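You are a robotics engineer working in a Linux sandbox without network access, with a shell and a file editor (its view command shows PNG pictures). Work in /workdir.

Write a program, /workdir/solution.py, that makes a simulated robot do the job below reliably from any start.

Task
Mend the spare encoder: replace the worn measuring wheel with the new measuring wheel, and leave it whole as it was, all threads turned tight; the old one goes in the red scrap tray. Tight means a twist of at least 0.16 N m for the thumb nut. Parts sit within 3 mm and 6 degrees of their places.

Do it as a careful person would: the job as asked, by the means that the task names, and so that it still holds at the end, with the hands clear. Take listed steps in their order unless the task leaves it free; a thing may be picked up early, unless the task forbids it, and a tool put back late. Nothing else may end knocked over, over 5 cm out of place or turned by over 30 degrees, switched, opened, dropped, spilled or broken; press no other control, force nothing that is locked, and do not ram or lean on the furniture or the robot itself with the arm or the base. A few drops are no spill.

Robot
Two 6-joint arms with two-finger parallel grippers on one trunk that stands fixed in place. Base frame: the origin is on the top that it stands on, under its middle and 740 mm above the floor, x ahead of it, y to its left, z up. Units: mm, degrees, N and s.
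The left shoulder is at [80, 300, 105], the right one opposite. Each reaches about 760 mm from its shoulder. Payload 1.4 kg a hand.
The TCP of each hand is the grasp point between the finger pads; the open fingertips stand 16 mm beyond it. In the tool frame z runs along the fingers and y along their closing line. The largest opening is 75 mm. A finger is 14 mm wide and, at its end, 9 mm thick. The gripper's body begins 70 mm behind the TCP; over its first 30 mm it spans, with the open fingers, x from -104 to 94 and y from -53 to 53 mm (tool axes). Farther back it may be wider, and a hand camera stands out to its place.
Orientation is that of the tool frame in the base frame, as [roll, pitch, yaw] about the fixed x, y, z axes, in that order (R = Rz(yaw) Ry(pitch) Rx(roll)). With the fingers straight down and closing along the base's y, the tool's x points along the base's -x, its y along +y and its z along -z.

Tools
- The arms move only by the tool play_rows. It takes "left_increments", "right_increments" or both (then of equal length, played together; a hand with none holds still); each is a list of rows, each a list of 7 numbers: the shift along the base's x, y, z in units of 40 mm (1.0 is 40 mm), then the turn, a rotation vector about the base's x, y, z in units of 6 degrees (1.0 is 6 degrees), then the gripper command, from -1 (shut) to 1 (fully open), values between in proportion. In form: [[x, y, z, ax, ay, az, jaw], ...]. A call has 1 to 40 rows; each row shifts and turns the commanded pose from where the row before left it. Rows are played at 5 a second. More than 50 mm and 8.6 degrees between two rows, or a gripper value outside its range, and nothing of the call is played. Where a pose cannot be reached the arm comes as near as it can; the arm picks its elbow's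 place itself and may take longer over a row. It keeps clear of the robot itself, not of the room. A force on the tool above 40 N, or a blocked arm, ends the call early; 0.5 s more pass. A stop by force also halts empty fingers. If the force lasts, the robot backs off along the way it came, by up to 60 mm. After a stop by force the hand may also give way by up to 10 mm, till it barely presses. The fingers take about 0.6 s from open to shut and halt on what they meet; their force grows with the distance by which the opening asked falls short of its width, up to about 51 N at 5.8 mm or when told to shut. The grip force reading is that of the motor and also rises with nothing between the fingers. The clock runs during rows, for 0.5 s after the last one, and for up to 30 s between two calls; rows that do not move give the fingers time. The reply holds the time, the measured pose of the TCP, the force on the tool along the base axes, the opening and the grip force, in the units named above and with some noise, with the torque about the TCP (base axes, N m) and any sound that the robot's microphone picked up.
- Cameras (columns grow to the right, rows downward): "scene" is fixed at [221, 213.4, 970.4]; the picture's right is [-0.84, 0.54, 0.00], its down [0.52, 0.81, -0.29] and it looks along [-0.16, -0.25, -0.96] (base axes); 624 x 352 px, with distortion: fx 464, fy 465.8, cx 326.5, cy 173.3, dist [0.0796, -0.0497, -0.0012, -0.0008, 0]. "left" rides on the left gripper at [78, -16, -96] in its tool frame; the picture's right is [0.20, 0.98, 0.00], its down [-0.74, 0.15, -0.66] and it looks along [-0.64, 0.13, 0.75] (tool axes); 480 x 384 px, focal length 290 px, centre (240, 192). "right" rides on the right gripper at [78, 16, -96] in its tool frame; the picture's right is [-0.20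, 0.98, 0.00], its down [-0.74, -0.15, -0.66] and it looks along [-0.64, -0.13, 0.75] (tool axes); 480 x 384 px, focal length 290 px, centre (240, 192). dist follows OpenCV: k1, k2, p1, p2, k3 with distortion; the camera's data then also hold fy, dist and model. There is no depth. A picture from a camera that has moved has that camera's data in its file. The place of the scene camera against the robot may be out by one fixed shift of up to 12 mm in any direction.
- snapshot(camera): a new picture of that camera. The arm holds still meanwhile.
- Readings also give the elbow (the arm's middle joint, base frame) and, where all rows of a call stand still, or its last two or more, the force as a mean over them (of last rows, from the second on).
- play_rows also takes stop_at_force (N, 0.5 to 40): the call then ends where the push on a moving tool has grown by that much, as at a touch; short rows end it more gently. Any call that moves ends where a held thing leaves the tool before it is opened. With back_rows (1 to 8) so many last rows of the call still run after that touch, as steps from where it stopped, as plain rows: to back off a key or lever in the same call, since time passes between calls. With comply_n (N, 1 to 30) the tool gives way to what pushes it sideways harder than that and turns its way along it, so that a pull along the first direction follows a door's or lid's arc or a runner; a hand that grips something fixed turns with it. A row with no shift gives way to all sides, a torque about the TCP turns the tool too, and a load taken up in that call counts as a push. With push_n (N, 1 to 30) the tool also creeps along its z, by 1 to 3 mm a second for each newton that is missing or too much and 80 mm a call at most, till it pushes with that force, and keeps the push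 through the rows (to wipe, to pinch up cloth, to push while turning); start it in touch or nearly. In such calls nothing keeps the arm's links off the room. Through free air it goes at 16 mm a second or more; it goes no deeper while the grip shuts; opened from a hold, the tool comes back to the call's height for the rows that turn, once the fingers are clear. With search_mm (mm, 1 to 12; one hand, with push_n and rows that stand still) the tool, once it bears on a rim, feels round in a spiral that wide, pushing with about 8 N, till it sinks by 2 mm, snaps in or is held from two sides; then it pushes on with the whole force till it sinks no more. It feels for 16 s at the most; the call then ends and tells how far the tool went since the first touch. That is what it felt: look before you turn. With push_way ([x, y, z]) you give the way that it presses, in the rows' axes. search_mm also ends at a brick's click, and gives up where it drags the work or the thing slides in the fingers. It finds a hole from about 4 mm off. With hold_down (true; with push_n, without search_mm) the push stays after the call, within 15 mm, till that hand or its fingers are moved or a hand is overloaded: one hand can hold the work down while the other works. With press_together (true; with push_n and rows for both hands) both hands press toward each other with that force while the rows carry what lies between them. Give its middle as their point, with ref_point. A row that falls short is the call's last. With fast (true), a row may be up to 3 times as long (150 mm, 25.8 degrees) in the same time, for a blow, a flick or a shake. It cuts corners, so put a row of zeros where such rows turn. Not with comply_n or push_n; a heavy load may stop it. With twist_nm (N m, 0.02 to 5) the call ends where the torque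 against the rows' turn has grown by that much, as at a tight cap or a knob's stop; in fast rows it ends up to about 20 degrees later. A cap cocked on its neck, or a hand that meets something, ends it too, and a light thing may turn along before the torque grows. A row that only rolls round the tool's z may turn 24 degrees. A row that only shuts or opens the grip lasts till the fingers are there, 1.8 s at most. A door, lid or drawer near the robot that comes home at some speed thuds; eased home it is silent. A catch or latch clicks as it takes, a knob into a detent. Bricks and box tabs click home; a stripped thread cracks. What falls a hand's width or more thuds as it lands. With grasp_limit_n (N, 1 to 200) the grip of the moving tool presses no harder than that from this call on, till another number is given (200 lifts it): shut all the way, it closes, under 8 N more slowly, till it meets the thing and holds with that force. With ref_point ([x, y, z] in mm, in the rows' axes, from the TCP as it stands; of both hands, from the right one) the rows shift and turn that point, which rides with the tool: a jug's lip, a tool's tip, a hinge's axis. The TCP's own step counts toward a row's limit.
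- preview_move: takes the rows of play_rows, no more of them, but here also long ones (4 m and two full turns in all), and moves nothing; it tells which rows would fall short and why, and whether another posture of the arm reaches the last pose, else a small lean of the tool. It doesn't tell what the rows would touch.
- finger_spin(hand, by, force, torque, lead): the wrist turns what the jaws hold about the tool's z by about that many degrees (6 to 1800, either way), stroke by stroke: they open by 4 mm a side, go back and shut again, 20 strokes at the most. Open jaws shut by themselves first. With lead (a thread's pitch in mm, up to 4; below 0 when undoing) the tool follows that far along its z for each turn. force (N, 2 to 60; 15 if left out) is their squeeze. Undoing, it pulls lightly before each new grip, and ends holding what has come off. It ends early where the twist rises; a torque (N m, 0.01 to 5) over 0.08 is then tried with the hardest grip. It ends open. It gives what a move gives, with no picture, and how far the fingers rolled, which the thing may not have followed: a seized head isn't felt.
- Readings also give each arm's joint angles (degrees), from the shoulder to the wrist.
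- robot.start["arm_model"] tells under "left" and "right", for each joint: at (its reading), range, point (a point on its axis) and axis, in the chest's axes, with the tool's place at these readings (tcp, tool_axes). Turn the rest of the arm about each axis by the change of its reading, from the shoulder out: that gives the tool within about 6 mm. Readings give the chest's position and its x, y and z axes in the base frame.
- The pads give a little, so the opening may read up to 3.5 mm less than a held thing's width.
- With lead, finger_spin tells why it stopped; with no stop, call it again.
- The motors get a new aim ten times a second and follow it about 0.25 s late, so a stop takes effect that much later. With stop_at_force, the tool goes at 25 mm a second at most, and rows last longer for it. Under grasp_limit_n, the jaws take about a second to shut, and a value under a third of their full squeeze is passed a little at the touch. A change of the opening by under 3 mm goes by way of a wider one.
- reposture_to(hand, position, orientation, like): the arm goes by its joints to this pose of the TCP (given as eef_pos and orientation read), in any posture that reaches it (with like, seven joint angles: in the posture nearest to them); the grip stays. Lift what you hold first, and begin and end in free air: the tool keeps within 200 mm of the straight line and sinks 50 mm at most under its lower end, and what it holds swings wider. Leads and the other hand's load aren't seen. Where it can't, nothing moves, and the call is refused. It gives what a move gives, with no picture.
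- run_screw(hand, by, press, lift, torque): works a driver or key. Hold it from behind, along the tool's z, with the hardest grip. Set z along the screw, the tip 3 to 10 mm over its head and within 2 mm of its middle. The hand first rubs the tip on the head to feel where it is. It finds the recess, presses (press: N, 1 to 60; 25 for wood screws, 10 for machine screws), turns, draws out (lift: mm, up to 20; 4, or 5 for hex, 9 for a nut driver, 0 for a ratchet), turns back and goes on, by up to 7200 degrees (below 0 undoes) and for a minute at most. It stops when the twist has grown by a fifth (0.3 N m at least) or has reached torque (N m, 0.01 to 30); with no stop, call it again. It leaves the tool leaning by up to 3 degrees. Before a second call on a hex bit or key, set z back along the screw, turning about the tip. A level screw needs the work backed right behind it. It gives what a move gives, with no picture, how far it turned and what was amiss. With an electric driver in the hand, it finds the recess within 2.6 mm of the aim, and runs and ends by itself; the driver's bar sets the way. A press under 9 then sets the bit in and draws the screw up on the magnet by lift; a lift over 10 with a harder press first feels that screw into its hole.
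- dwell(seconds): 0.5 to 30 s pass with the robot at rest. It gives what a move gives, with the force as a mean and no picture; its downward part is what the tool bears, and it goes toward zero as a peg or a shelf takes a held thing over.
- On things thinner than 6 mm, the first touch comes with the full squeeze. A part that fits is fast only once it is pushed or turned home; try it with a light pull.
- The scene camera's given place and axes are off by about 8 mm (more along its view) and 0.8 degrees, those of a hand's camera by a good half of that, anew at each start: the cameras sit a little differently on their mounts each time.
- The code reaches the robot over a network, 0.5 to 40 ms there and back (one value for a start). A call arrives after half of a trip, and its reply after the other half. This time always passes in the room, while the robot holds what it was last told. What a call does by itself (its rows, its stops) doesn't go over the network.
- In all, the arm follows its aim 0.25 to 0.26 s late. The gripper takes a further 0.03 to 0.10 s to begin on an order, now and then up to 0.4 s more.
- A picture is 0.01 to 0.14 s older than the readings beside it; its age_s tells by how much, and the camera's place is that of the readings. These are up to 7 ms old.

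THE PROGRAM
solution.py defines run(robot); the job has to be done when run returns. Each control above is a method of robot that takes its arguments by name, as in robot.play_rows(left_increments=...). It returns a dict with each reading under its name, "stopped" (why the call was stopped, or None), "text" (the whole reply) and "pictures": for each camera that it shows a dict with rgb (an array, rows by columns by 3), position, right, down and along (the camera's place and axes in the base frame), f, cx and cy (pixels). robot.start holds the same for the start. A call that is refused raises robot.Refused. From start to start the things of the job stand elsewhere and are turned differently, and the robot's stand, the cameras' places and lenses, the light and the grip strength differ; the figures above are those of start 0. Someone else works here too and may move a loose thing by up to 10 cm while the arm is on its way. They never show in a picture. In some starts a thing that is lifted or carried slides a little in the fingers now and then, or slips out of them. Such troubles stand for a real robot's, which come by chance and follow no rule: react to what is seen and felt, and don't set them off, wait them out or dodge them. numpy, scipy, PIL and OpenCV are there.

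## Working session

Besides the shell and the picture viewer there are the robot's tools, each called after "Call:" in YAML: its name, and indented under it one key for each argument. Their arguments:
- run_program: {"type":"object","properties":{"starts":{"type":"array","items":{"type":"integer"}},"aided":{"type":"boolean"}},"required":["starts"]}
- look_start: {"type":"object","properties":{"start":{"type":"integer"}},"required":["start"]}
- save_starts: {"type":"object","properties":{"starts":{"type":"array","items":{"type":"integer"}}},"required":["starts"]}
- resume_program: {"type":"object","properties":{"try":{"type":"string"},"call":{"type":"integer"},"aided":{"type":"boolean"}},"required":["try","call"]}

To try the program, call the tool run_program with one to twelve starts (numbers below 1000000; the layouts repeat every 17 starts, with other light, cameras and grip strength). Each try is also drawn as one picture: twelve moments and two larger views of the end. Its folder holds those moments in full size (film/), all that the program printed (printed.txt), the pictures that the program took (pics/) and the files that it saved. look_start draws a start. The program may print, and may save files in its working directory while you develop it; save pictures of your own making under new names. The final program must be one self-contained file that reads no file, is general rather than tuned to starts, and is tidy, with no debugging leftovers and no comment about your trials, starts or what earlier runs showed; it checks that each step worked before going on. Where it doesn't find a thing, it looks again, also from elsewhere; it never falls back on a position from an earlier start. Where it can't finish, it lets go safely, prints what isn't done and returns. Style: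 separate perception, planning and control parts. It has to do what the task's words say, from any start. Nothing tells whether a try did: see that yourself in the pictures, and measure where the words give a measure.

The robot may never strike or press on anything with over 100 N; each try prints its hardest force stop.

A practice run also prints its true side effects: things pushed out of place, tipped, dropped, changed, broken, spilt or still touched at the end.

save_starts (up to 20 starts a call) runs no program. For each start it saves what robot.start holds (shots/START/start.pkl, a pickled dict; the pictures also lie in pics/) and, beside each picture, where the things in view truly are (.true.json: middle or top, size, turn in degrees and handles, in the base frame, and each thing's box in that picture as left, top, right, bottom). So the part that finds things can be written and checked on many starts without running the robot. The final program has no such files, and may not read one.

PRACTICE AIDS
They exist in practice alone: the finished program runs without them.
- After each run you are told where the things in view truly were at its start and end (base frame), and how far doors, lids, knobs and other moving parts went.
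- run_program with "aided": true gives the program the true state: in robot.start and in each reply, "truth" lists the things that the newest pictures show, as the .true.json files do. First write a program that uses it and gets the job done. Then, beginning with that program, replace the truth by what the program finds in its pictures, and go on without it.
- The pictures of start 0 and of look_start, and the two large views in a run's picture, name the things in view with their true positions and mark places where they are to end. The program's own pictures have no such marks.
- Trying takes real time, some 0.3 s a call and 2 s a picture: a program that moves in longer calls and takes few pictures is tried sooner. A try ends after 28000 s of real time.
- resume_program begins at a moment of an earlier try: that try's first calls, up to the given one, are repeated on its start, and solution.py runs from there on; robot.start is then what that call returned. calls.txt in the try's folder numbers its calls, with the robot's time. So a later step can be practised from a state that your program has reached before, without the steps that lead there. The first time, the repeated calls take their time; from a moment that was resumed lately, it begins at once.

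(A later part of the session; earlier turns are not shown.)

```bash
cd /workdir && cat src/z_job.py
```

```text
# =====================================================================================
# The job
# =====================================================================================

TRIES = 12
STROKE, MOST_STROKES = 120.0, 32
SNUG_TWIST, FINAL_TWIST = 0.15, 0.4     # both beyond what the joints' friction shows


class Job:
    def __init__(self, robot):
        self.robot = robot
        self.hands = [Hand(robot, "left"), Hand(robot, "right")]
        self.hand = self.fitter = self.hands[0]     # the one at work, and the one that takes the encoder apart
        self.layout = Layout({hand.side: hand.foot for hand in self.hands}, extent_of(self.hand.rest, self.hand.foot))
        self.backdrop = None                        # the scene at the start, less all that is loose
        self.attempt = 0                            # how often the present step has failed

    # ----- moving

    def hands_for(self, place, wanted=None):
        """The hands, the better placed one first; the one that is wanted has a head start."""
        return sorted(self.hands, key=lambda hand: length(place - hand.foot) - 220 * (hand is wanted))

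    def route(self, target, *onward):
        """A way to the target that the arm can follow, and on through the other poses, or None."""
        hand = self.hand
        for way in self.layout.routes(hand.side, hand.tool, target, hand.hang + hand.droop):
            verdict = hand.preview(*way, *onward)
            if "short" not in verdict:
                return way
            if onward and "no clear posture" in verdict:
                break
        return None

    def travel(self, way):
        hitch = self.hand.travel(way) if way else "no way found"
        if hitch:
            raise Retry(f"the {self.hand.side} arm did not get through ({hitch})")

    def go(self, target):
        self.travel(self.route(target))

    def go_to_rest(self):
        hand, rest = self.hand, nudged(self.hand.rest, self.layout.origin)
        if length(place_of(hand.tool) - place_of(rest)) > 30:
            while (way := self.route(rest)) is None and hand.trail:     # the only way out may be the way in
                way_in = hand.trail.pop()
                hand.move(*(self.layout.passable(hand.side, tool, hand.hang + hand.droop) for tool in way_in[::-1]))
            self.travel(way)
        hand.trail.clear()

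    def use(self, hand):
        """Put this hand to work, with the other one out of its way."""
        if hand is not self.hand:
            self.go_to_rest()
            self.hand = hand

    def withdraw(self):
        """Rise clear of everything, letting go of whatever is fast."""
        hand = self.hand
        if hand.asked_opening == SHUT and not hand.load:
            hand.grip(opening_for(hand.opening))
        if hand.rise(self.layout.safe_height(place_of(hand.tool), hand.hang), speed=40):
            return
        if self.layout.from_axis(place_of(hand.tool)) > 60:
            hand.sidestep()
        elif hand.load and hand.carried[2, 3] < STUD_TOP and self.layout.from_axis(place_of(hand.carried)) < 10:
            hand.move(hand.tool)
            hand.release()
            self.withdraw()

    def natural_heading(self):
        """The hand's heading at the encoder; a step that is begun anew comes from another side."""
        return self.layout.outward(self.hand.side, self.layout.on_axis(0)) + (0, 15, -15)[self.attempt % 3]

    def hover(self, tools, height, onward=(0, 0, 0)):
        """Go to above the first of these poses that the arm can work at, by way of its rest if need be.

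        The work may lead on by a shift.  Returns that pose, or None.
        """
        for tool in tools[:40]:
            outward = 6 * direction(self.layout.outward(self.hand.side, place_of(tool)))
            nearby = (nudged(tool, shift) for shift in (-outward, outward, np.add(onward, (0, 0, -6))))
            way = self.route(raised(tool, height), tool, *nearby)
            if way:
                print("hover", self.hand.side, place_of(tool), "heading", round(wrapped(heading_of(tool) - bearing(outward))), "lean", round(lean_of(tool)), "rank", [t is tool for t in tools].index(True))  # DEBUG
                self.travel(way)
                return tool
        if tools and self.hand.trail:
            self.go_to_rest()
            return self.hover(tools, height, onward)
        return None

    def hover_with_load(self, place, height):
        """Go to above a place; returns the tool's pose for laying the load down there."""
        hand = self.hand
        tools = self.layout.put_downs(hand.side, hand.load, hand.hold, opening_for(hand.opening), place)
        tool = self.hover(tools, height)
        if tool is None:
            raise Retry(f"the {hand.side} arm finds no way to lay the {hand.load.name} down")
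        return tool

    # ----- looking

    def scene_view(self):
        picture = Picture(self.robot.snapshot(camera="scene")["pictures"]["scene"])
        picture.backdrop = self.backdrop
        for hand in self.hands:
            for points in hand.outlines():
                picture.cover(carry(inverse(picture.stated_pose), points))
        return picture, picture.stated_pose

    def wide_views(self):
        """Pictures of the table with their cameras, from above and from the hands, as these turn to several sides."""
        self.go_to_rest()
        yield self.scene_view()
        for hand in [self.hand] if self.hand.load else self.hands:
            self.use(hand)
            yield hand.look(), hand.camera
            for swing in (0, 40, 80, 120):
                heading = -np.sign(hand.foot[1]) * swing
                lookout = tool_pose(self.layout.foot(hand.side) + 165 * direction(heading) + [0, 0, 135], heading)
                if self.route(lookout):
                    self.go(lookout)
                    yield hand.look(), hand.camera
                    yield self.scene_view()

    def spot(self, thing, picture, camera):
        """Where a picture shows a thing lying on the table, or None."""
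        hand, layout = self.hand, self.layout
        for place, solids in layout.fixtures()[:None if picture.backdrop is None else 1]:
            cover_solids(picture, camera, place, solids)
        if hand.load:
            cover_solids(picture, camera, hand.carried, hand.load.solids)
        view = TopView(picture, camera, thing.height / 2)
        place = view.spot(thing, layout.likelihood(thing, view.fixtures_show))
        print("spot", thing.name, place, round(view.best, 2))  # DEBUG
        return place

    def search(self, thing, *views):
        """Find a thing on the table, in these views or else in further ones."""
        for picture, camera in chain(views, self.wide_views()):
            place = self.spot(thing, picture, camera)
            if place is not None:
                self.layout.places[thing] = place
                return
        self.layout.ruled_out.clear()
        raise Retry(f"the {thing.name} is nowhere to be seen")

    def locate(self, part):
        """Find a part that is not where it was, on the spindle or on the table."""
        self.use(self.fitter)
        self.visit_encoder(part)
        if part not in self.layout.places:
            self.search(part)

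    def calibrate(self, hand):
        """Find how the camera sits on a hand, against other backgrounds if need be."""
        picture = Picture(self.robot.start["pictures"][hand.side])
        for turn in (25, -25, 50):
            fit = find_mount(picture, hand.side, hand.opening)
            print("mount", fit.share, difference(hand.mount, fit.pose))  # DEBUG
            if fit.share > 0.8:
                hand.mount = fit.pose
                return
            hand.move(nudged(hand.rest, turn=(0, 0, -np.sign(hand.foot[1]) * turn)))
            picture = hand.look(with_fingers=True)
        raise Trouble(f"the {hand.side} camera does not make out its own fingers")

    def survey(self):
        layout, first = self.layout, Picture(self.robot.start["pictures"]["scene"])
        layout.origin = TopView(first, first.stated_pose, 0).robot_place(layout.feet.values())
        for hand in self.hands:
            self.calibrate(hand)
            hand.learn(nudged(hand.reading, layout.origin))
        backdrop, overhead = self.scene_view()
        for picture, camera in self.wide_views():
            view = TopView(picture, camera, PLATE_TOP)
            plate = view.plate()
            if plate is not None:
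                break
        else:
            raise Trouble("the encoder is nowhere to be seen")
        layout.settle_on(plate, view.room())
        print("encoder", place_of(plate), layout.origin)  # DEBUG
        self.fitter = min(self.hands, key=lambda hand: layout.from_axis(layout.foot(hand.side)))
        for thing in (TRAY, NEW_WHEEL):
            self.search(thing, (picture, camera))
            cover_solids(backdrop, overhead, pose(layout.places[thing]), [(1.4 * thing.radius, 0, thing.height)])
        self.backdrop = backdrop

    def sight_load(self, picture):
        """Measure how the part sits in the fingers."""
        hand, part = self.hand, self.hand.load
        if abs(lean_of(stance_with(hand.hold))) < MOST_LEAN:
            fit = find_held(picture, hand.mount, part, hand.hold)
            print("held", part.name, round(fit.share, 2), fit.support, place_of(fit.pose), fit.pose[:2, 2] * 57.3)  # DEBUG
            if fit.share > 0.65:
                hand.hold = fit.pose
            if part.hex_bore:
                turned, contrast = find_bore(picture, hand.mount, hand.hold)
                print("bore in hand", round(difference(hand.hold, turned)[5], 1), round(contrast, 1))  # DEBUG
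                if contrast > 14:
                    hand.hold = turned
        cover_solids(picture, hand.mount, hand.hold, part.solids)

    def sight_encoder(self, missing=None, least_majority=20):
        """Correct the hand's pose by a look at the encoder, and see whether a missing part is on its spindle."""
        hand, layout = self.hand, self.layout
        picture = hand.look()
        if hand.load:
            self.sight_load(picture)
        stacks = [layout.stack]
        if missing and missing.hex_bore and not layout.stack:
            stacks += [[(missing, height)] for height in (missing.seat, SHAFT_TOP)]
        fit = max((find_encoder(picture, hand.camera, layout.encoder, stack) for stack in stacks),
                  key=lambda fit: fit.majority)
        if fit.share < 0.7 or fit.majority < least_majority:
            print("bad fix", round(fit.share, 2), fit.support)  # DEBUG
            raise Retry("the encoder was not made out")
        hand.learn(layout.encoder @ inverse(fit.pose) @ hand.tool)
        print("fix", hand.error, round(fit.share, 2), fit.support)  # DEBUG
        if missing:
            height = find_on_spindle(picture, hand.camera, layout.encoder, missing)
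            if height is not None:
                layout.places[missing] = layout.on_axis(height)

    def visit_encoder(self, missing=None):
        """Look at the encoder from above, and once more if the hand proves to be far from there."""
        for least_majority in (12, 20):
            self.go(tool_pose(self.layout.on_axis(160), self.natural_heading(), 12))
            believed = self.hand.tool
            self.sight_encoder(missing, least_majority)
            if length(difference(believed, self.hand.tool)[:2]) < 15:
                break

    def give_up_place(self, part, picture):
        """A part is not where it was thought to be; the picture may show it elsewhere."""
        self.layout.ruled_out.append(self.layout.places.pop(part))
        place = self.spot(part, picture, self.hand.camera)
        if place is not None:
            self.layout.places[part] = place
        raise Retry(f"the {part.name} is not where it was")

    def sight_on_table(self, part, expected, span):
        """Measure the pose of a loose part within span pixels of where it is expected."""
        picture, camera = self.hand.look(), self.hand.camera
        if is_upright(expected):
            fit = find_part(picture, camera, part, expected, (10, 10, 4, 1.5, 1.5), span)
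            least_share = np.interp(lean_of(self.hand.tool), (10, 35), (0.6, 0.45))     # a flat view blurs the rings
        else:
            cover_solids(picture, camera, self.layout.encoder, encoder_solids(self.layout.stack))
            fit, least_share = find_outline(picture, camera, part, expected, span + 10), 0.42
        print("table", part.name, part.footing(fit.pose), round(tilt_of(fit.pose)), round(bearing(fit.pose[:3, 2])), round(fit.share, 2), round(fit.support))  # DEBUG
        if fit.share < least_share:
            self.give_up_place(part, picture)
        self.layout.ruled_out.clear()
        self.layout.places[part] = part.footing(fit.pose)
        return picture, pose(place_of(fit.pose)) if is_upright(expected) else part.settled(fit.pose)

    def study(self, part):
        """Look from two sides at a part that may lie any way up; returns its pose, or None if it is out of reach."""
        hand, layout, views = self.hand, self.layout, []
        hand.asked_opening = FULL_OPENING
        for _ in range(4):
            place = layout.places[part]
            tools = [tool for tool in layout.grips(hand.side, part, pose(place))
                     if not views or abs(wrapped(heading_of(tool) - heading_of(hand.tool))) > 40]
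            if len(views) == 2 or self.hover(tools, 2 * part.radius + 25) is None:
                break
            picture = hand.look()
            seen = self.spot(part, picture, hand.camera)
            if seen is not None and not views and length((seen - place)[:2]) < 80:
                layout.places[part] = seen
            if length(layout.places[part] - place) < 25:
                views.append((picture, hand.camera))
        if not views:
            return None
        found = find_lying(views, part, layout.places[part])
        if found is None:
            self.give_up_place(part, views[-1][0])
        return part.settled(found)

    # ----- taking and putting

    def lower_round(self, part, grip, floor=-np.inf):
        """Bring the open fingers down round a part; by feel, if they must come close to what it lies on."""
        hand = self.hand
        hand.lower(grip, grip[2, 3] - 3.5 * (lowest_tip(grip) < floor + 3), step=6)
        miss = difference(hand.tool, grip)
        print("miss", miss, round(hand.surplus, 1))  # DEBUG
        hand.ease_off()
        if length(miss[:2]) > 4 or miss[2] < -4:
            raise Retry(f"the fingers did not get down to the {part.name}")

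    def pull_clear(self, part):
        """Draw a wheel that no grip reaches along the table; tells whether the fingertips could get to it."""
        hand, layout, place = self.hand, self.layout, self.layout.places[part]
        way, hand.asked_opening = layout.way_out(part, place), HOOK_OPENING
        hook = self.hover(layout.hooks(hand.side, part, place, way), 40, 0.6 * PULL * way)
        if hook is None:
            return False
        hook = nudged(hook, place_of(self.sight_on_table(part, pose(place), 50)[1]) - place)
        hand.lower(hook, hook[2, 3] + 14, step=12)
        hand.lower(hook, hook[2, 3] - 9, step=4)
        print("hooked", difference(hand.tool, hook), round(hand.surplus, 1), way)  # DEBUG
        layout.places[part] += hand.drag(way, PULL)
        self.withdraw()
        return True

    def take_from_table(self, part, wanted):
        layout = self.layout
        for hand in self.hands_for(layout.places[part], wanted):
            self.use(hand)
            expected = self.study(part) if part in layout.tumbled else pose(layout.places[part])
            if expected is not None:
                hand.asked_opening = opening_for(part.width_when(expected))
                if (grip := self.hover(layout.grips(hand.side, part, expected), 50)) is not None:
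                    break
            if part.hex_bore and (expected is None or is_upright(expected)) and self.pull_clear(part):
                raise Retry(f"the {part.name} had first to be drawn out of a corner")
        else:
            layout.ruled_out.append(layout.places.pop(part))
            raise Retry(f"what looks like the {part.name} lies out of reach")
        picture, found = self.sight_on_table(part, expected, 50)
        flat = None
        if part.hex_bore and is_upright(found):
            flat = bearing(find_bore(picture, hand.camera, found)[0][:3, 0])
        fallback = nudged(grip, part.middle(found) - part.middle(expected))
        grip = self.hover([*layout.grips(hand.side, part, found, flat, grip)[:30], fallback], 40)
        if grip is None:
            raise Retry(f"the {hand.side} arm finds no way to the {part.name}")
        layout.failed_grips.append(grip)
        hand.lower(grip, grip[2, 3] + 17, step=12)
        shift = part.middle(self.sight_on_table(part, found, 14)[1]) - part.middle(found)
        grip, found = nudged(grip, shift), nudged(found, shift)
        if layout.clearance(hand.side, grip, layout.obstacles(part, part.footing(found)), hand.opening) < 6:
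            hand.grip(part.width_when(found) + 9)
        self.lower_round(part, grip, part.lowest(found))
        del layout.places[part]
        layout.laid.discard(part)
        hand.grasp(part, found @ pose(turn=(0, 0, bearing(hand.tool[:3, 1] @ found[:3, :3]))))
        layout.failed_grips.clear()
        hand.rise(grip[2, 3] + 20)
        self.sight_load(hand.look())

    def reach_for_seated(self, part, heading):
        hand, layout = self.hand, self.layout
        hand.asked_opening = opening_for(part.grip_width)
        self.visit_encoder()
        grip = tool_at(layout.places[part], heading, stance_for(part, part.grip_lean))
        hand.move(raised(grip, layout.safe_height(place_of(grip), FINGER_REACH) - grip[2, 3]))
        hand.lower(grip, grip[2, 3] + 18, step=12)
        self.sight_encoder()
        self.lower_round(part, grip)
        return grip

    def lift_off(self, part):
        hand, layout = self.hand, self.layout
        self.reach_for_seated(part, square_heading(self.natural_heading(), layout.shaft_flat))
        hand.grasp(part, pose(layout.places.pop(part), (0, 0, layout.shaft_flat)))
        self.lift_clear()

    def lift_clear(self):
        hand = self.hand
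        if not hand.rise(STUD_TOP + 6 + hand.hang, speed=30):
            raise Retry(f"the {hand.load.name} does not come off the spindle")

    def take(self, part, hand):
        """Get a part into this hand, in the grip that suits the work on the encoder."""
        if self.layout.on_spindle(part):
            self.use(hand)
            return self.unscrew() if part is NUT else self.lift_off(part)
        for _ in range(6):
            self.take_from_table(part, hand)
            if self.hand is hand and self.grip_is_true():
                return None
            self.lay_aside(hand)
        raise Retry(f"the {part.name} does not sit well in the fingers")

    def grip_is_true(self):
        hand, stance = self.hand, stance_with(self.hand.hold)
        if hand.load is WORN_WHEEL:
            return abs(wrapped(lean_of(stance), 180)) < 25
        askew = difference(stance_for(hand.load, hand.load.grip_lean), stance)
        return length(askew[3:]) < 10 and length(askew[:3]) < 7

    def set_down(self, tool):
        """Lower the load at this pose of the tool until it is borne, and let go; returns the load's pose."""
        hand, part, layout = self.hand, self.hand.load, self.layout
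        hand.lower(tool, tool[2, 3] + 20, step=15)
        if not hand.lower(tool, tool[2, 3] - 15, step=5):
            raise Retry(f"nothing bears the {part.name}")
        laid = hand.carried
        print("set down", part.footing(laid), round(tilt_of(laid)))  # DEBUG
        layout.places[part] = part.footing(laid) * [1, 1, 0]
        layout.tumbled = layout.tumbled | {part} if tilt_of(laid) > 15 else layout.tumbled - {part}
        hand.ease_off()
        hand.release()
        layout.laid.add(part)
        hand.rise(hand.height + 30)
        return laid

    def lay_aside(self, next_hand):
        """Lay what is held on the table, where that hand can take it."""
        self.set_down(self.hover_with_load(self.layout.parking_place(self.hand.side, next_hand.side), 30))

    def put_in_tray(self):
        hand, part, layout = self.hand, self.hand.load, self.layout
        for _ in range(5):
            expected = layout.places[TRAY]
            tool = self.hover_with_load(expected + [0, 0, TRAY.floor], 85)
            picture = hand.look()
            self.sight_load(picture)
            self.search(TRAY, (picture, hand.camera))
            if length(layout.places[TRAY] - expected) < 12 and length((place_of(hand.tool) - expected)[:2]) < 40:
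                laid = self.set_down(nudged(tool, layout.places[TRAY] - expected))
                way_up = pose(turn=(180 * (tilt_of(laid) > 90), 0, 0))
                at_rest = part.set_on(layout.places[part] + [0, 0, TRAY.floor], way_up)
                picture, _ = self.sight_on_table(part, at_rest, 30)
                return self.search(TRAY, (picture, hand.camera))
        raise Retry("the tray's place stays uncertain")

    # ----- work on the spindle

    def pose_on_axis(self, height, heading):
        """The tool's pose, near this heading, that holds the load upright on the encoder's axis."""
        hand = self.hand
        angle = heading - heading_of(hand.tool) + bearing(hand.carried[:3, 0])
        if hand.load.hex_bore:
            angle += wrapped(self.layout.shaft_flat - angle, 60)
        return pose(self.layout.on_axis(height), (0, 0, angle)) @ inverse(hand.hold)

    def bring_over_stud(self, heading):
        """Line the load up just above the stud; returns the tool's pose there."""
        hand = self.hand
        self.go(self.pose_on_axis(STUD_TOP + 12 + hand.droop, heading))
        for _ in range(2):
            self.sight_encoder()
            if not self.grip_is_true():
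                raise Retry(f"the {hand.load.name} has slid in the fingers")
            line = self.pose_on_axis(STUD_TOP + 5, heading_of(hand.tool))
            hand.lower(line, line[2, 3], step=4)
        print("miss", difference(hand.tool, line))  # DEBUG
        hand.settle(line, 1.2, 1.5)
        return line

    def slide_on(self):
        hand, part = self.hand, self.hand.load
        line, heights = self.bring_over_stud(self.natural_heading()), []
        for _ in range(8):
            hand.lower(line, part.seat + hand.hang - 6, gain=0.5)
            height = hand.carried[2, 3]
            print("gap", round(height - part.seat, 1), difference(hand.tool, line))  # DEBUG
            stalled = sum(earlier < height + 1 for earlier in heights)
            heights.append(height)
            if stalled > 2 or self.layout.from_axis(place_of(hand.carried)) > 7:
                break
            # A wheel that binds on the shaft is twisted by the fingers, and slides home when they open.
            if height < (max(part.seat + 4.5, SHAFT_TOP - 2) if stalled else part.seat + 1.5):
                return self.let_go_on_spindle(part)
            if stalled and height > STUD_TOP - 5:
                hand.learn_depth(STUD_TOP)
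                self.lift_clear()
                line, heights = self.bring_over_stud(self.natural_heading()), []
            elif stalled == 2 and part.hex_bore and height < SHAFT_TOP + 7:
                hand.roll_till_it_sinks()
                line = nudged(line, turn=(0, 0, heading_of(hand.tool) - heading_of(line)), pivot=self.layout.on_axis(0))
            else:
                hand.wiggle(3, 5, 1.5)
        raise Retry(f"the {part.name} does not go down the spindle")

    def let_go_on_spindle(self, part):
        if self.hand.load:
            self.hand.release()
        self.withdraw()
        self.layout.places.pop(part, None)
        self.visit_encoder(part)
        if not self.layout.seated(part):
            raise Retry(f"the {part.name} does not sit in its place")

    def unscrew(self):
        hand = self.hand
        grip = self.reach_for_seated(NUT, self.natural_heading() - STROKE / 2)
        hand.grip(SHUT)
        lead = difference(grip, hand.aim)
        del self.layout.places[NUT]
        for _ in range(MOST_STROKES):
            hand.move(*hand.turning(STROKE))
            if hand.comes_up():
                hand.load, hand.hold = NUT, inverse(stance_for(NUT, NUT.grip_lean))
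                return self.lift_clear()
            grip = raised(grip, PITCH * STROKE / 360)
            lead = hand.regrip(grip, lead, opening_for(NUT.grip_width))
        raise Retry("the thumb nut does not come off")

    def start_thread(self, heading):
        """Press the nut on the stud and turn it until a light pull no longer lifts it."""
        hand = self.hand
        for _ in range(4):
            line = self.bring_over_stud(heading)
            hand.lower(line, NUT.seat + hand.hang, step=3, gain=0.4)
            print("nut at", place_of(hand.carried) - self.layout.on_axis(0))  # DEBUG
            hand.move(*hand.turning(-STROKE))
            print("nut at", place_of(hand.carried) - self.layout.on_axis(0))  # DEBUG
            hand.relax()
            if not hand.comes_up():
                hand.load = None
                return
            self.lift_clear()
        raise Retry("the thumb nut does not take the thread")

    def screw_on(self):
        hand, heading = self.hand, self.natural_heading() + STROKE / 2
        self.start_thread(heading)
        stance = stance_for(NUT, NUT.grip_lean)
        grip, lead = tool_at(self.layout.on_axis(THREAD_START), heading, stance), np.zeros(6)
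        for _ in range(MOST_STROKES):
            lead = hand.regrip(grip, lead, opening_for(NUT.grip_width))
            if hand.move(*hand.turning(-STROKE), twist_nm=SNUG_TWIST):
                hand.regrip(nudged(grip, turn=(0, 0, -40)), lead, opening_for(NUT.grip_width))
                before = heading_of(hand.tool)  # DEBUG
                hitch = hand.move(*hand.turning(-70, 2), twist_nm=FINAL_TWIST)
                print("final", _, hitch, before - heading_of(hand.tool))  # DEBUG
                if hitch and "torque" in hitch:
                    return self.let_go_on_spindle(NUT)
            grip = raised(grip, -min(PITCH * STROKE / 360, grip[2, 3] - NUT.seat - stance[2, 3]))
        raise Retry("the thumb nut does not come tight")

    # ----- the steps, each of which can begin from wherever its part is

    def take_off(self, part):
        if self.layout.from_axis(self.layout.places[part]) < 80:
            self.take(part, self.fitter)
            self.lay_aside(self.fitter)

    def scrap(self, part):
        """A part that has fallen into the tray is set down in it properly, if it can be got hold of."""
        if not self.layout.in_tray(part) or (part not in self.layout.laid and self.attempt < 5):
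            self.take(part, self.hands_for(self.layout.places[TRAY])[0])
            self.put_in_tray()
        if not self.layout.in_tray(part):
            raise Retry(f"the {part.name} is not in the tray")

    def fit(self, part):
        """A part that has caught on the spindle is taken off, since it can be gripped truly only on the table."""
        if not self.layout.seated(part):
            self.take_off(part)
            self.take(part, self.fitter)
            self.slide_on()

    def fasten(self, part):
        self.take(part, self.fitter)
        self.screw_on()

    def free_hand(self):
        self.withdraw()
        if self.hand.load:
            self.lay_aside(self.fitter)

    def persist(self, step, part):
        for self.attempt in range(TRIES):
            try:
                if self.attempt:
                    self.free_hand()
                if self.attempt > 1:
                    self.go_to_rest()
                if part not in self.layout.places:
                    self.locate(part)
                return step(part)
            except Retry as reason:
                print(f"Setback: {reason}.")
                self.layout.tumbled.add(part)
        raise Trouble(f"it failed {TRIES} times")

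    def put_down_here(self):
        hand = self.hand
        if hand.load:
            self.set_down(raised(hand.tool, -hand.load.lowest(hand.carried)))

    def clear_off(self):
        """Leave the hands empty and away from the work, as far as that can be done."""
        for action in (self.free_hand, self.go_to_rest, self.put_down_here, self.go_to_rest):
            try:
                action()
            except (Retry, Trouble, self.robot.Refused) as reason:
                print(f"The {self.hand.side} hand could not be cleared: {reason}.")


def run(robot):
    job = Job(robot)
    steps = [("take off", job.take_off, NUT), ("take off", job.take_off, WASHER), ("scrap", job.scrap, WORN_WHEEL),
             ("fit", job.fit, NEW_WHEEL), ("refit", job.fit, WASHER), ("tighten", job.fasten, NUT)]
    try:
        job.survey()
        while steps:
            job.persist(*steps[0][1:])
            steps.pop(0)
    except Exception as reason:     # whatever went wrong, the hands must still let go and clear off
        print(f"Stopped: {reason}.  Not done:", "; ".join(f"{verb} the {part.name}" for verb, _, part in steps))
    job.clear_off()
    if not steps:
        print("Done: the new wheel is on, the thumb nut is tight and the worn wheel is in the tray.")
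```

```bash
cd /workdir && cp -r src src_v8pre && cat src/d_table.py src/e_planning.py
```

```text
# =====================================================================================
# Perception: searching the table top by colour, with any camera
# =====================================================================================

class TopView:
    """A picture redrawn as a map of a level plane, its colours taken relative to the table's."""
    CELL = 2.0
    GRID = np.stack(np.meshgrid(np.arange(-90, 500, CELL), np.arange(-420, 420, CELL), indexing="ij"), -1)

    def __init__(self, picture, camera, height):
        points = carry(inverse(camera), np.dstack([self.GRID, np.full(self.GRID.shape[:2], height)]))
        pixels = picture.project(points).astype(np.float32)
        steep = np.linalg.norm(self.GRID - camera[:2, 3], axis=-1) < 1.7 * (camera[2, 3] - height)
        self.known = picture.shows(pixels) & (points[..., 2] > 0) & steep
        rgb = cv2.remap(picture.rgb, pixels[..., 0], pixels[..., 1], cv2.INTER_LINEAR) + 8
        middle = self.known & (np.abs(self.GRID - (170, 0)) < (200, 330)).all(-1)
        samples = rgb[middle] if middle.any() else rgb.reshape(-1, 3)
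        table = np.median(samples[samples.sum(1) >= np.median(samples.sum(1))], 0)
        self.tints, self.fixtures_show = np.log(rgb / table), picture.backdrop is None
        if not self.fixtures_show:
            self._wipe_fixtures(TopView(picture.backdrop, camera, height))
        red, green, blue = self.tints.transpose(2, 0, 1)
        self.light, self.redness, self.blueness, self.goldness = np.exp(green), red - green, blue - red, green - blue

    def _wipe_fixtures(self, earlier):
        """Give the table's colour to all that an earlier view shows alike."""
        alike = np.abs(cv2.blur(self.tints - earlier.tints, (3, 3))).max(-1) < 0.15
        self.tints[alike & earlier.known & ~earlier.table_coloured(0.8, 0.03)] = 0

    def likeness(self, colour):
        """For each cell, from 0 to 1, how well it has this colour."""
        def between(values, low, high):
            return np.clip((values - low) / (high - low), 0, 1)

        plain = between(self.redness, 0.4, 0.2) * between(self.blueness, 0.45, 0.3) * between(self.goldness, 0.6, 0.3)
        lit = between(self.light, 0.3, 0.45)
        return {"red": between(self.redness, 0.4, 0.7),
                "blue": between(self.blueness, 0.25, 0.45) * between(self.redness, -0.08, -0.2),
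                "brass": between(self.goldness, 0.25, 0.55) * between(self.redness, 0.7, 0.45),
                "black": between(self.light, 0.6, 0.4) * plain,
                "steel": between(self.blueness, 0.03, 0.11) * plain * lit,
                "dull": between(self.light, 0.9, 0.7) * plain * between(self.light, 0.15, 0.3)}[colour]

    def table_coloured(self, least_light, tint):
        untinted = (np.abs(self.blueness) < tint) & (np.abs(self.redness) < tint + 0.02)
        return self.known & (self.light > least_light) & untinted

    def room(self):
        """For each cell, how far the table round it is seen to be bare."""
        bare = cv2.medianBlur(np.pad(self.table_coloured(0.6, 0.08).astype(np.uint8), 3), 5)
        return cv2.distanceTransform(bare, cv2.DIST_L2, 5)[3:-3, 3:-3] * self.CELL

    def _mean(self, values, window):
        """Mean over the known cells of a window round each cell, and the share of it that is known."""
        window = window.astype(np.float32) / window.sum()
        total, known = (cv2.filter2D((layer * self.known).astype(np.float32), -1, window,
                                     borderType=cv2.BORDER_CONSTANT) for layer in (values, 1.0))
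        return total / np.maximum(known, 0.05), known

    def _offsets(self, reach):
        cells = np.arange(-int(reach / self.CELL), int(reach / self.CELL) + 1) * self.CELL
        return np.stack(np.meshgrid(cells, cells, indexing="ij"), -1)

    def _patch_score(self, likeness, patch, border):
        inside, seen = self._mean(likeness, patch)
        return (inside - 1.5 * self._mean(likeness, border)[0]) * np.clip(seen / 0.6, 0, 1)

    def _peak(self, score, radius):
        peak = self.GRID[np.unravel_index(score.argmax(), score.shape)]
        top = (score > 0.95 * score.max()) & (np.linalg.norm(self.GRID - peak, axis=-1) < radius)
        return np.r_[self.GRID[top].mean(0), 0.0]

    def spot(self, thing, weight):
        """The place that looks most like this thing lying on the table, or None."""
        spread = np.linalg.norm(self._offsets(1.5 * thing.radius + 8), axis=-1)
        border = (spread > 1.25 * thing.radius + 2) & (spread < 1.5 * thing.radius + 8)
        score = self._patch_score(self.likeness(thing.colour), spread < 0.9 * thing.radius, border) * weight
        if thing is not TRAY:
            ground = self.table_coloured(0.35, 0.08) | (self.likeness("red") + self.likeness("blue") > 0.5)
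            score *= np.clip((np.prod(self._mean(ground, border), axis=0) - 0.15) / 0.2, 0, 1)
        self.best = float(score.max())  # DEBUG
        return self._peak(score, thing.radius) if score.max() > (0.35 if self.fixtures_show else 0.2) else None

    def robot_place(self, feet):
        """Where the base frame lies on this map, judged by the grey inner ends of the arms' foot plates."""
        offsets, total = self._offsets(50), 0.0
        for foot in feet:
            inward = -np.sign(foot[1])
            beyond = np.maximum(np.abs(offsets[..., 0]) - FOOT_PLATE_HALF[0], inward * offsets[..., 1])
            near_end = inward * offsets[..., 1] > -24
            score = self._patch_score(self.likeness("dull"), near_end & (beyond < 0) & (beyond > -10),
                                      near_end & (beyond > 0) & (beyond < 10))
            end = (foot[:2] + (0, inward * FOOT_PLATE_HALF[1]) + self._offsets(40) - self.GRID[0, 0]) / self.CELL
            total = total + map_coordinates(score.clip(0), np.moveaxis(end, -1, 0), order=1)
        print("robot", round(total.max(), 2))  # DEBUG
        return np.r_[self._offsets(40)[total > 0.95 * total.max()].mean(0), 0.0] if total.max() > 0.5 else np.zeros(3)

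    def plate(self):
        """Pose of the encoder's blue plate, or None."""
        offsets, blue, scores = self._offsets(100), self.likeness("blue"), {}
        for angle in range(-90, 90, 2):
            beyond = (np.abs(offsets @ pose(turn=(0, 0, angle))[:2, :2]) - PLATE_HALF).max(-1)
            patch = (beyond < 0) & (np.linalg.norm(offsets, axis=-1) > 45)
            scores[angle] = self._patch_score(blue, patch, (beyond > 0) & (beyond < 12))
        angle = max(scores, key=lambda angle: scores[angle].max())
        return pose(self._peak(scores[angle], 10), (0, 0, angle)) if scores[angle].max() > 0.35 else None


# =====================================================================================
# Planning: grips, routes and places to lay things down
# =====================================================================================

FULL_OPENING, SHUT = 75.0, 0.0
LOW_TRAVEL = 45.0                       # least height of the fingertips or the load on the way
LEAST_GAP, AMPLE_GAP = -15.0, 20.0      # as the generous balls below measure it
MOST_LEAN = 45.0
OTHER_LEANS = (-10.0, 22.0, 38.0)       # for places near an arm's foot, far from it, or beside something tall
PULL, HOOK_RADIUS, HOOK_OPENING = 35.0, 23.0, 2.0   # for drawing a wheel out of a corner by its disc
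TABLE_BACK = -55.0                      # the edge of the top that the robot stands on
PACES = ((1, 1), (0.4, 1), (2.5, 1), (1, 0.3), (1, 3), (0.4, 3), (2.5, 0.3))    # of swing and roll: early under 1

# Balls (x, y, z, radius) that fill a finger, y counted from its pad, and one half of the gripper, camera and wrist.
FINGER_BALLS = [(0, 3, 8, 8), (-4, -1, -18, 12), (-25, -1, -25, 10), (-2, 8, -36, 10), (-30, -4, -50, 25)]
GRIPPER_BALLS = [(-80, 28, -90, 25), (-52, 0, -90, 25), (-25, 28, -90, 25),
                 (-45, 0, -150, 35), (-45, 0, -240, 60), (78, 12, -96, 22)]
WRIST, MOTOR_OFFSET, MOTOR_RADIUS = (-45, 0, -165), 55.0, 45.0      # this motor does not roll with the gripper
BODY_CORNERS = list(product((-104, 94), (-53, 53), (-70,)))


def opening_for(width):
    return min(width + 16, FULL_OPENING)


def lowest_tip(tool, opening=0.0):
    return carry(tool, list(product((-7, 7), (-opening / 2, opening / 2), (FINGER_REACH,))))[:, 2].min()


def pads_at(height, lean):
    """The tool's pose, at heading 0, with the middle of its pads at this height over the origin."""
    return tool_pose((0, 0, height), 0, lean) @ pose((0, 0, -PAD_MIDDLE))


def stance_for(part, lean):
    """The tool's pose, at heading 0, for holding an upright part whose underside is at the origin."""
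    return pads_at(part.tip_height - lowest_tip(pads_at(0, lean)), lean)


def stance_with(hold):
    """The tool's pose, at heading 0, that keeps a held part upright at the origin."""
    return pose(turn=(0, 0, -heading_of(inverse(hold)))) @ inverse(hold)


def tool_at(place, heading, stance):
    return pose(place, (0, 0, heading)) @ stance


def square_heading(heading, flat):
    """The nearest heading at which the pads lie parallel to a hexagon with a flat facing this way."""
    return heading + wrapped(flat - 90 - heading, 60)


def upright_grips(part, place, natural, flat=None):
    """(cost, tool) for taking an upright part.  A wheel sits best with the pads parallel to a flat of its bore."""
    for lean, turn in product((part.grip_lean, *OTHER_LEANS), range(-120, 121, 15)):
        heading = turn + (natural if flat is None else square_heading(natural, flat))
        askew = 0 if flat is None else abs(square_heading(heading, flat) - heading)
        cost = 0 if lean == part.grip_lean else max(11, 0.35 * lean)
        yield cost + 0.3 * askew, tool_at(place, heading, stance_for(part, lean))


def tumbled_grips(part, found):
    """(cost, tool) for taking a part that has any pose, so that it can be turned the right way up."""
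    width, tilt, (_, foot, top) = part.width_when(found), tilt_of(found), max(part.solids)
    across = direction(bearing(found[:3, 2]) + 90) @ found[:3, :3]
    level = found @ pose(turn=(0, 0, bearing(across) - 90))         # the same pose with its y level
    floor = part.lowest(found)
    for lean in part.grip_lean + np.arange(-185, 175, 5.0):
        if abs(abs(lean) - tilt) > MOST_LEAN or tilt < 45 < abs(lean):
            continue
        stance = stance_for(part, lean) if tilt < 45 else pads_at((foot + top) / 2, lean)
        to_turn = abs(wrapped(lean, 180) if part.either_way_up else lean)
        cost = 0.4 * max(0, to_turn - (10 if part.either_way_up else part.tipping_angle)) + 4 * (lean != part.grip_lean)
        for roll in range(0, 360, 15):
            tool = level @ pose(turn=(0, 0, roll)) @ stance
            tool = raised(tool, max(0, floor + 1.3 - lowest_tip(tool, width)))
            slope, sway = 180 - tilt_of(tool), abs(np.degrees(np.arcsin(tool[2, 1])))
            if slope <= MOST_LEAN and sway < 12:
                yield cost + 0.1 * slope + 0.4 * sway, tool


def lay_down_poses(part, hold, place, natural):
    """(cost, tool) for laying down what is held, as nearly upright as the hand can turn it."""
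    upright = stance_with(hold)
    wanted = wrapped(lean_of(upright), 180) if part.either_way_up else lean_of(upright)
    for lean in {float(np.clip(wanted, -limit, limit)) for limit in (MOST_LEAN, 40, 35, 25, 10)}:
        attitude = nudged(upright, turn=(0, lean_of(upright) - lean, 0)) @ hold
        stance = part.set_on(np.zeros(3), attitude) @ inverse(hold)
        for turn in range(-105, 106, 15):
            yield 0.5 * abs(wanted - lean), tool_at(place, natural + turn, stance)


def hand_balls(tool, foot, opening=FULL_OPENING):
    """The centres and radii of balls that fill the hand of an arm with this foot."""
    half = np.vstack([np.add(FINGER_BALLS, (0, opening / 2, 0, 0)), GRIPPER_BALLS])
    balls, wrist, axis = np.vstack([half, half * [1, -1, 1, 1]]), carry(tool, WRIST), tool[:3, 2]
    outward = np.cross(axis, np.cross(direction(bearing(wrist - foot)), axis))
    motor = wrist + MOTOR_OFFSET * outward / length(outward)
    return np.vstack([carry(tool, balls[:, :3]), motor]), np.r_[balls[:, 3], MOTOR_RADIUS]


def extent_of(tool, foot):
    """How far the hand stands out ahead and to its side of the origin."""
    centres, radii = hand_balls(tool, foot)
    return (centres[:, :2] * [1, np.sign(tool[1, 3])] + radii[:, None]).max(0)


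class Layout:
    """What is known about where things are, in the frame in which the encoder was first seen."""

    def __init__(self, feet, rest_extent):
        self.feet, self.origin = feet, np.zeros(3)      # the arms' feet in the base frame, and that frame's place
        self.bounds = rest_extent + (30, 50)            # the room is known to be free only as far as the hands rest
        self.encoder, self.room = None, None
        self.places = {}
        self.ruled_out = []                             # places where a thing was sought in vain
        self.tumbled = set()                            # parts that may not be upright
        self.laid = set()                               # parts that lie where a hand has set them down
        self.failed_grips = []

    def settle_on(self, encoder, room):
        self.encoder, self.room = encoder, room
        self.places = {part: self.on_axis(part.seat) for part in (WORN_WHEEL, WASHER, NUT)}

    def foot(self, side):
        return self.feet[side] + self.origin

    def outward(self, side, place):
        """The heading at which an arm reaches a place most naturally."""
        return bearing(place - self.foot(side))

    def on_axis(self, height):
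        return place_of(self.encoder) + [0, 0, height]

    def from_axis(self, places):
        return np.linalg.norm(np.asarray(places)[..., :2] - self.encoder[:2, 3], axis=-1)

    @property
    def shaft_flat(self):
        return bearing(self.encoder[:3, 1])

    def on_spindle(self, part):
        return part in self.places and self.from_axis(self.places[part]) < 6

    def seated(self, part):
        return self.on_spindle(part) and self.places[part][2] < part.seat + 3

    def in_tray(self, part):
        return length((self.places[part] - self.places[TRAY])[:2]) < TRAY.radius - part.radius + 5

    @property
    def stack(self):
        """The parts on the spindle with their heights, the lowest first."""
        return sorted(((part, place[2]) for part, place in self.places.items() if self.on_spindle(part)),
                      key=lambda pair: pair[1])

    def likelihood(self, thing, fixtures_show):
        """How much a patch of the thing's colour counts in each cell of a top view: little by the robot's fixtures."""
        def distance(place):
            return np.linalg.norm(cells - place[:2], axis=-1)

        cells = TopView.GRID
        offsets = cells - self.origin[:2]
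        on_table = (np.abs(offsets) < self.bounds - 45).all(-1) & (offsets[..., 0] > TABLE_BACK + 5)
        weight = 1.0 * on_table * (self.from_axis(cells) > 40)
        if fixtures_show:
            weight *= np.interp(distance(self.origin), (45, 70), (0, 1))
            weight *= np.interp(offsets[..., 0], (-45, -20), (0.5, 1))
        for foot in map(self.foot, self.feet):
            beyond = np.linalg.norm(np.maximum(np.abs(cells - foot[:2]) - FOOT_PLATE_HALF, 0), axis=-1)
            weight *= np.interp(beyond, (0, 22), (0.33 if fixtures_show else 0.5, 1)) * (distance(foot) > 55)
        if thing is not TRAY:
            for place in self.ruled_out:
                weight *= distance(place) > 20
            for other, place in self.places.items():
                weight *= other in (TRAY, thing) or distance(place) > max(other.radius, 20)
        return weight

    def fixtures(self):
        """(pose, solids) of what stands on the table for good."""
        return [(self.encoder, encoder_solids(self.stack)), (pose(self.origin), TRUNK_SOLIDS),
                *((pose(self.foot(side)), FOOT_SOLIDS) for side in self.feet)]

    def encoder_cylinders(self):
        return [(*self.encoder[:2, 3], radius, top) for radius, _, top in encoder_solids(self.stack)]

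    def trunk_cylinder(self):
        return (*self.origin[:2], 40, 1000)

    def obstacles(self, part, place):
        """Upright cylinders (x, y, radius, top) to keep off when holding a part at this place."""
        rows = [self.trunk_cylinder(), (*self.encoder[:2, 3], PLATE_HALF[1], PLATE_TOP), *self.encoder_cylinders()]
        rows += [(*carry(self.encoder, (*screw, 0))[:2], 10, PLATE_TOP + 3) for screw in PLATE_SCREWS]
        rows += [(*carry(self.encoder, (way * (GLAND_REACH - 10), 0, 0))[:2], 10, GLAND_TOP) for way in (-1, 1)]
        for side in self.feet:
            x, y, _ = self.foot(side)
            end = y - np.sign(y) * (FOOT_PLATE_HALF[1] - 12)
            rows += [(x, y, 60, 160), (x, y - 65 * np.sign(y), 38, 70), (x - 22, end, 14, 70), (x + 22, end, 14, 70)]
        rows += [(*spot[:2], thing.radius, spot[2] + thing.height) for thing, spot in self.places.items()
                 if thing is not part and length((spot - place)[:2]) > thing.radius]
        return rows

    def clearance(self, side, tool, obstacles, opening=FULL_OPENING):
        """The least gap between a hand and upright cylinders."""
        (centres, radii), obstacles = hand_balls(tool, self.foot(side), opening), np.array(obstacles)
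        beside = np.linalg.norm(centres[:, None, :2] - obstacles[:, :2], axis=-1) - obstacles[:, 2]
        above = centres[:, None, 2] - obstacles[:, 3]
        gaps = np.where((beside > 0) & (above > 0), np.hypot(beside, above), np.maximum(beside, above))
        return float((gaps - radii[:, None]).min())

    def overreach(self, side, tool):
        """The shift by which a hand stands outside the free room."""
        ahead, aside = np.maximum(extent_of(nudged(tool, -self.origin), self.feet[side]) - self.bounds, 0)
        return np.array([ahead, aside * np.sign(tool[1, 3]), 0])

    def ranked(self, side, part, place, opening, options):
        """Those of the (cost, tool) options for a part at this place that are safe, the best first."""
        natural, obstacles, merits = self.outward(side, place), self.obstacles(part, place), []
        for cost, tool in options:
            roll = abs(wrapped(heading_of(tool) - natural))
            too_low = carry(tool, BODY_CORNERS)[:, 2].min() < min(place[2], 0) + 4
            if roll > 110 or too_low or self.overreach(side, tool).any():
                continue
            gap = min(self.clearance(side, tool, obstacles, opening), AMPLE_GAP)
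            inward = -np.degrees(np.arcsin(tool[:3, 2] @ direction(natural)))      # the wrist hardly bends that way
            misses = (difference(tool, failed) for failed in self.failed_grips)
            cost += 12 * sum(length(miss[:3]) < 30 and length(miss[3:]) < 25 for miss in misses)
            if gap > LEAST_GAP:
                merits.append((gap - cost - 0.05 * roll - max(0, inward - 10), tool))
        return [tool for _, tool in sorted(merits, key=lambda entry: -entry[0])]

    def grips(self, side, part, found, flat=None, like=None):
        """Tool poses for taking a part that has this pose; those turned like the given one are preferred."""
        place = part.footing(found)
        natural = self.outward(side, place)
        if is_upright(found):
            options = upright_grips(part, place_of(found), natural, flat)
        else:
            options = tumbled_grips(part, found)
        if like is not None:
            options = ((cost + 0.15 * max(0, length(difference(like, tool)[3:]) - 35), tool) for cost, tool in options)
        return self.ranked(side, part, place, opening_for(part.width_when(found)), options)

    def way_out(self, part, place):
        """The level direction in which a part gets farthest from all that stands round it."""
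        def room(way):
            spots = place[:2] + np.outer((0.3, 0.6, 1.0), PULL * way[:2])
            gaps = np.linalg.norm(spots[:, None] - obstacles[:, :2], axis=-1) - obstacles[:, 2]
            return np.minimum(gaps.min(1), spots[:, 0] - self.origin[0] - TABLE_BACK).sum() + 15 * way[0]

        obstacles = np.array(self.obstacles(part, place))
        return max(direction(np.arange(0.0, 360, 15)), key=room)

    def hooks(self, side, part, place, way):
        """Tool poses with the fingertips just over the disc of a wheel, on this side of its hub."""
        options = upright_grips(part, place + HOOK_RADIUS * way, self.outward(side, place))
        return self.ranked(side, part, place, HOOK_OPENING, options)

    def put_downs(self, side, part, hold, opening, place):
        """Tool poses for laying a held part down at this place."""
        return self.ranked(side, part, place, opening, lay_down_poses(part, hold, place, self.outward(side, place)))

    def safe_height(self, place, hang):
        """Height at which a TCP with something hanging this far below it passes over a place."""
        if self.encoder is None:
            return hang + NUT.seat + NUT.height + 12
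        top = max(top for _, _, top in encoder_solids(self.stack))
        return hang + float(np.interp(self.from_axis(place), (75, 145), (top + 12, LOW_TRAVEL)))

    def passable(self, side, tool, hang):
        """The pose drawn back, put aside and raised as far as it takes to pass everything."""
        tool = nudged(tool, -self.overreach(side, tool))
        while self.clearance(side, tool, [self.trunk_cylinder()]) < -5:
            tool = nudged(tool, 4 * direction(bearing(carry(tool, WRIST) - self.origin)))
        tool = raised(tool, max(0, self.safe_height(place_of(tool), hang) - tool[2, 3]))
        while self.encoder is not None and self.clearance(side, tool, self.encoder_cylinders()) < 8:
            tool = raised(tool, 8)
        return tool

    def routes(self, side, start, target, hang):
        """Ways up from the start, round the arm's foot and down to the target, the most direct first."""
        def polar(tool):
            out, heading = place_of(tool) - foot, heading_of(tool)
            lean = difference(pose(), inverse(tool_pose((0, 0, 0), heading)) @ tool)[3:]
            return np.r_[length(out[:2]), bearing(out), wrapped(heading - bearing(out)), tool[2, 3], lean]

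        foot = self.foot(side)
        first, last = polar(start), polar(target)
        count = min(30, 2 + int(max(length(place_of(target) - place_of(start)) / 25, abs(last[2] - first[2]) / 15,
                                    length(last[4:] - first[4:]) / 15)))
        lean_paces = (4 if start[2, 3] > target[2, 3] else 0.25, 0)     # low down the wrist is freest
        for lean_pace, (swing_pace, roll_pace) in product(lean_paces, PACES):
            poses = []
            for share in np.linspace(0, 1, count):
                paces = np.array([1, swing_pace, roll_pace, 1, *[lean_pace] * 3])
                radius, swing, roll, height, *lean = first + (last - first) * share ** paces
                tool = tool_pose(foot + radius * direction(swing) + [0, 0, height], swing + roll) @ pose(turn=lean)
                poses.append(self.passable(side, tool, hang))
            yield poses + [target]

    def parking_place(self, *sides):
        """A bare place out in front of the robot, not far from the encoder, that these arms reach."""
        cells = TopView.GRID
        reaches = np.array([np.linalg.norm(cells - self.foot(side)[:2], axis=-1) for side in sides])
        room = np.min([self.room] + [np.linalg.norm(cells - spot[:2], axis=-1) - 1.4 * thing.radius
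                                     for thing, spot in self.places.items()], axis=0)
        usable = (reaches.min(0) > 210) & (reaches.max(0) < 450) & (self.from_axis(cells) > 135) & (room > 35)
        usable &= (cells[..., 0] > self.origin[0] + 170) & (cells[..., 0] < self.origin[0] + self.bounds[0] - 160)
        if not usable.any():
            raise Trouble("there is no room to lay a part down")
        merit = np.where(usable, 3 * np.minimum(room, 65) - self.from_axis(cells) - 0.3 * reaches.max(0), -np.inf)
        return np.r_[cells[np.unravel_index(merit.argmax(), merit.shape)], 0.0]
```

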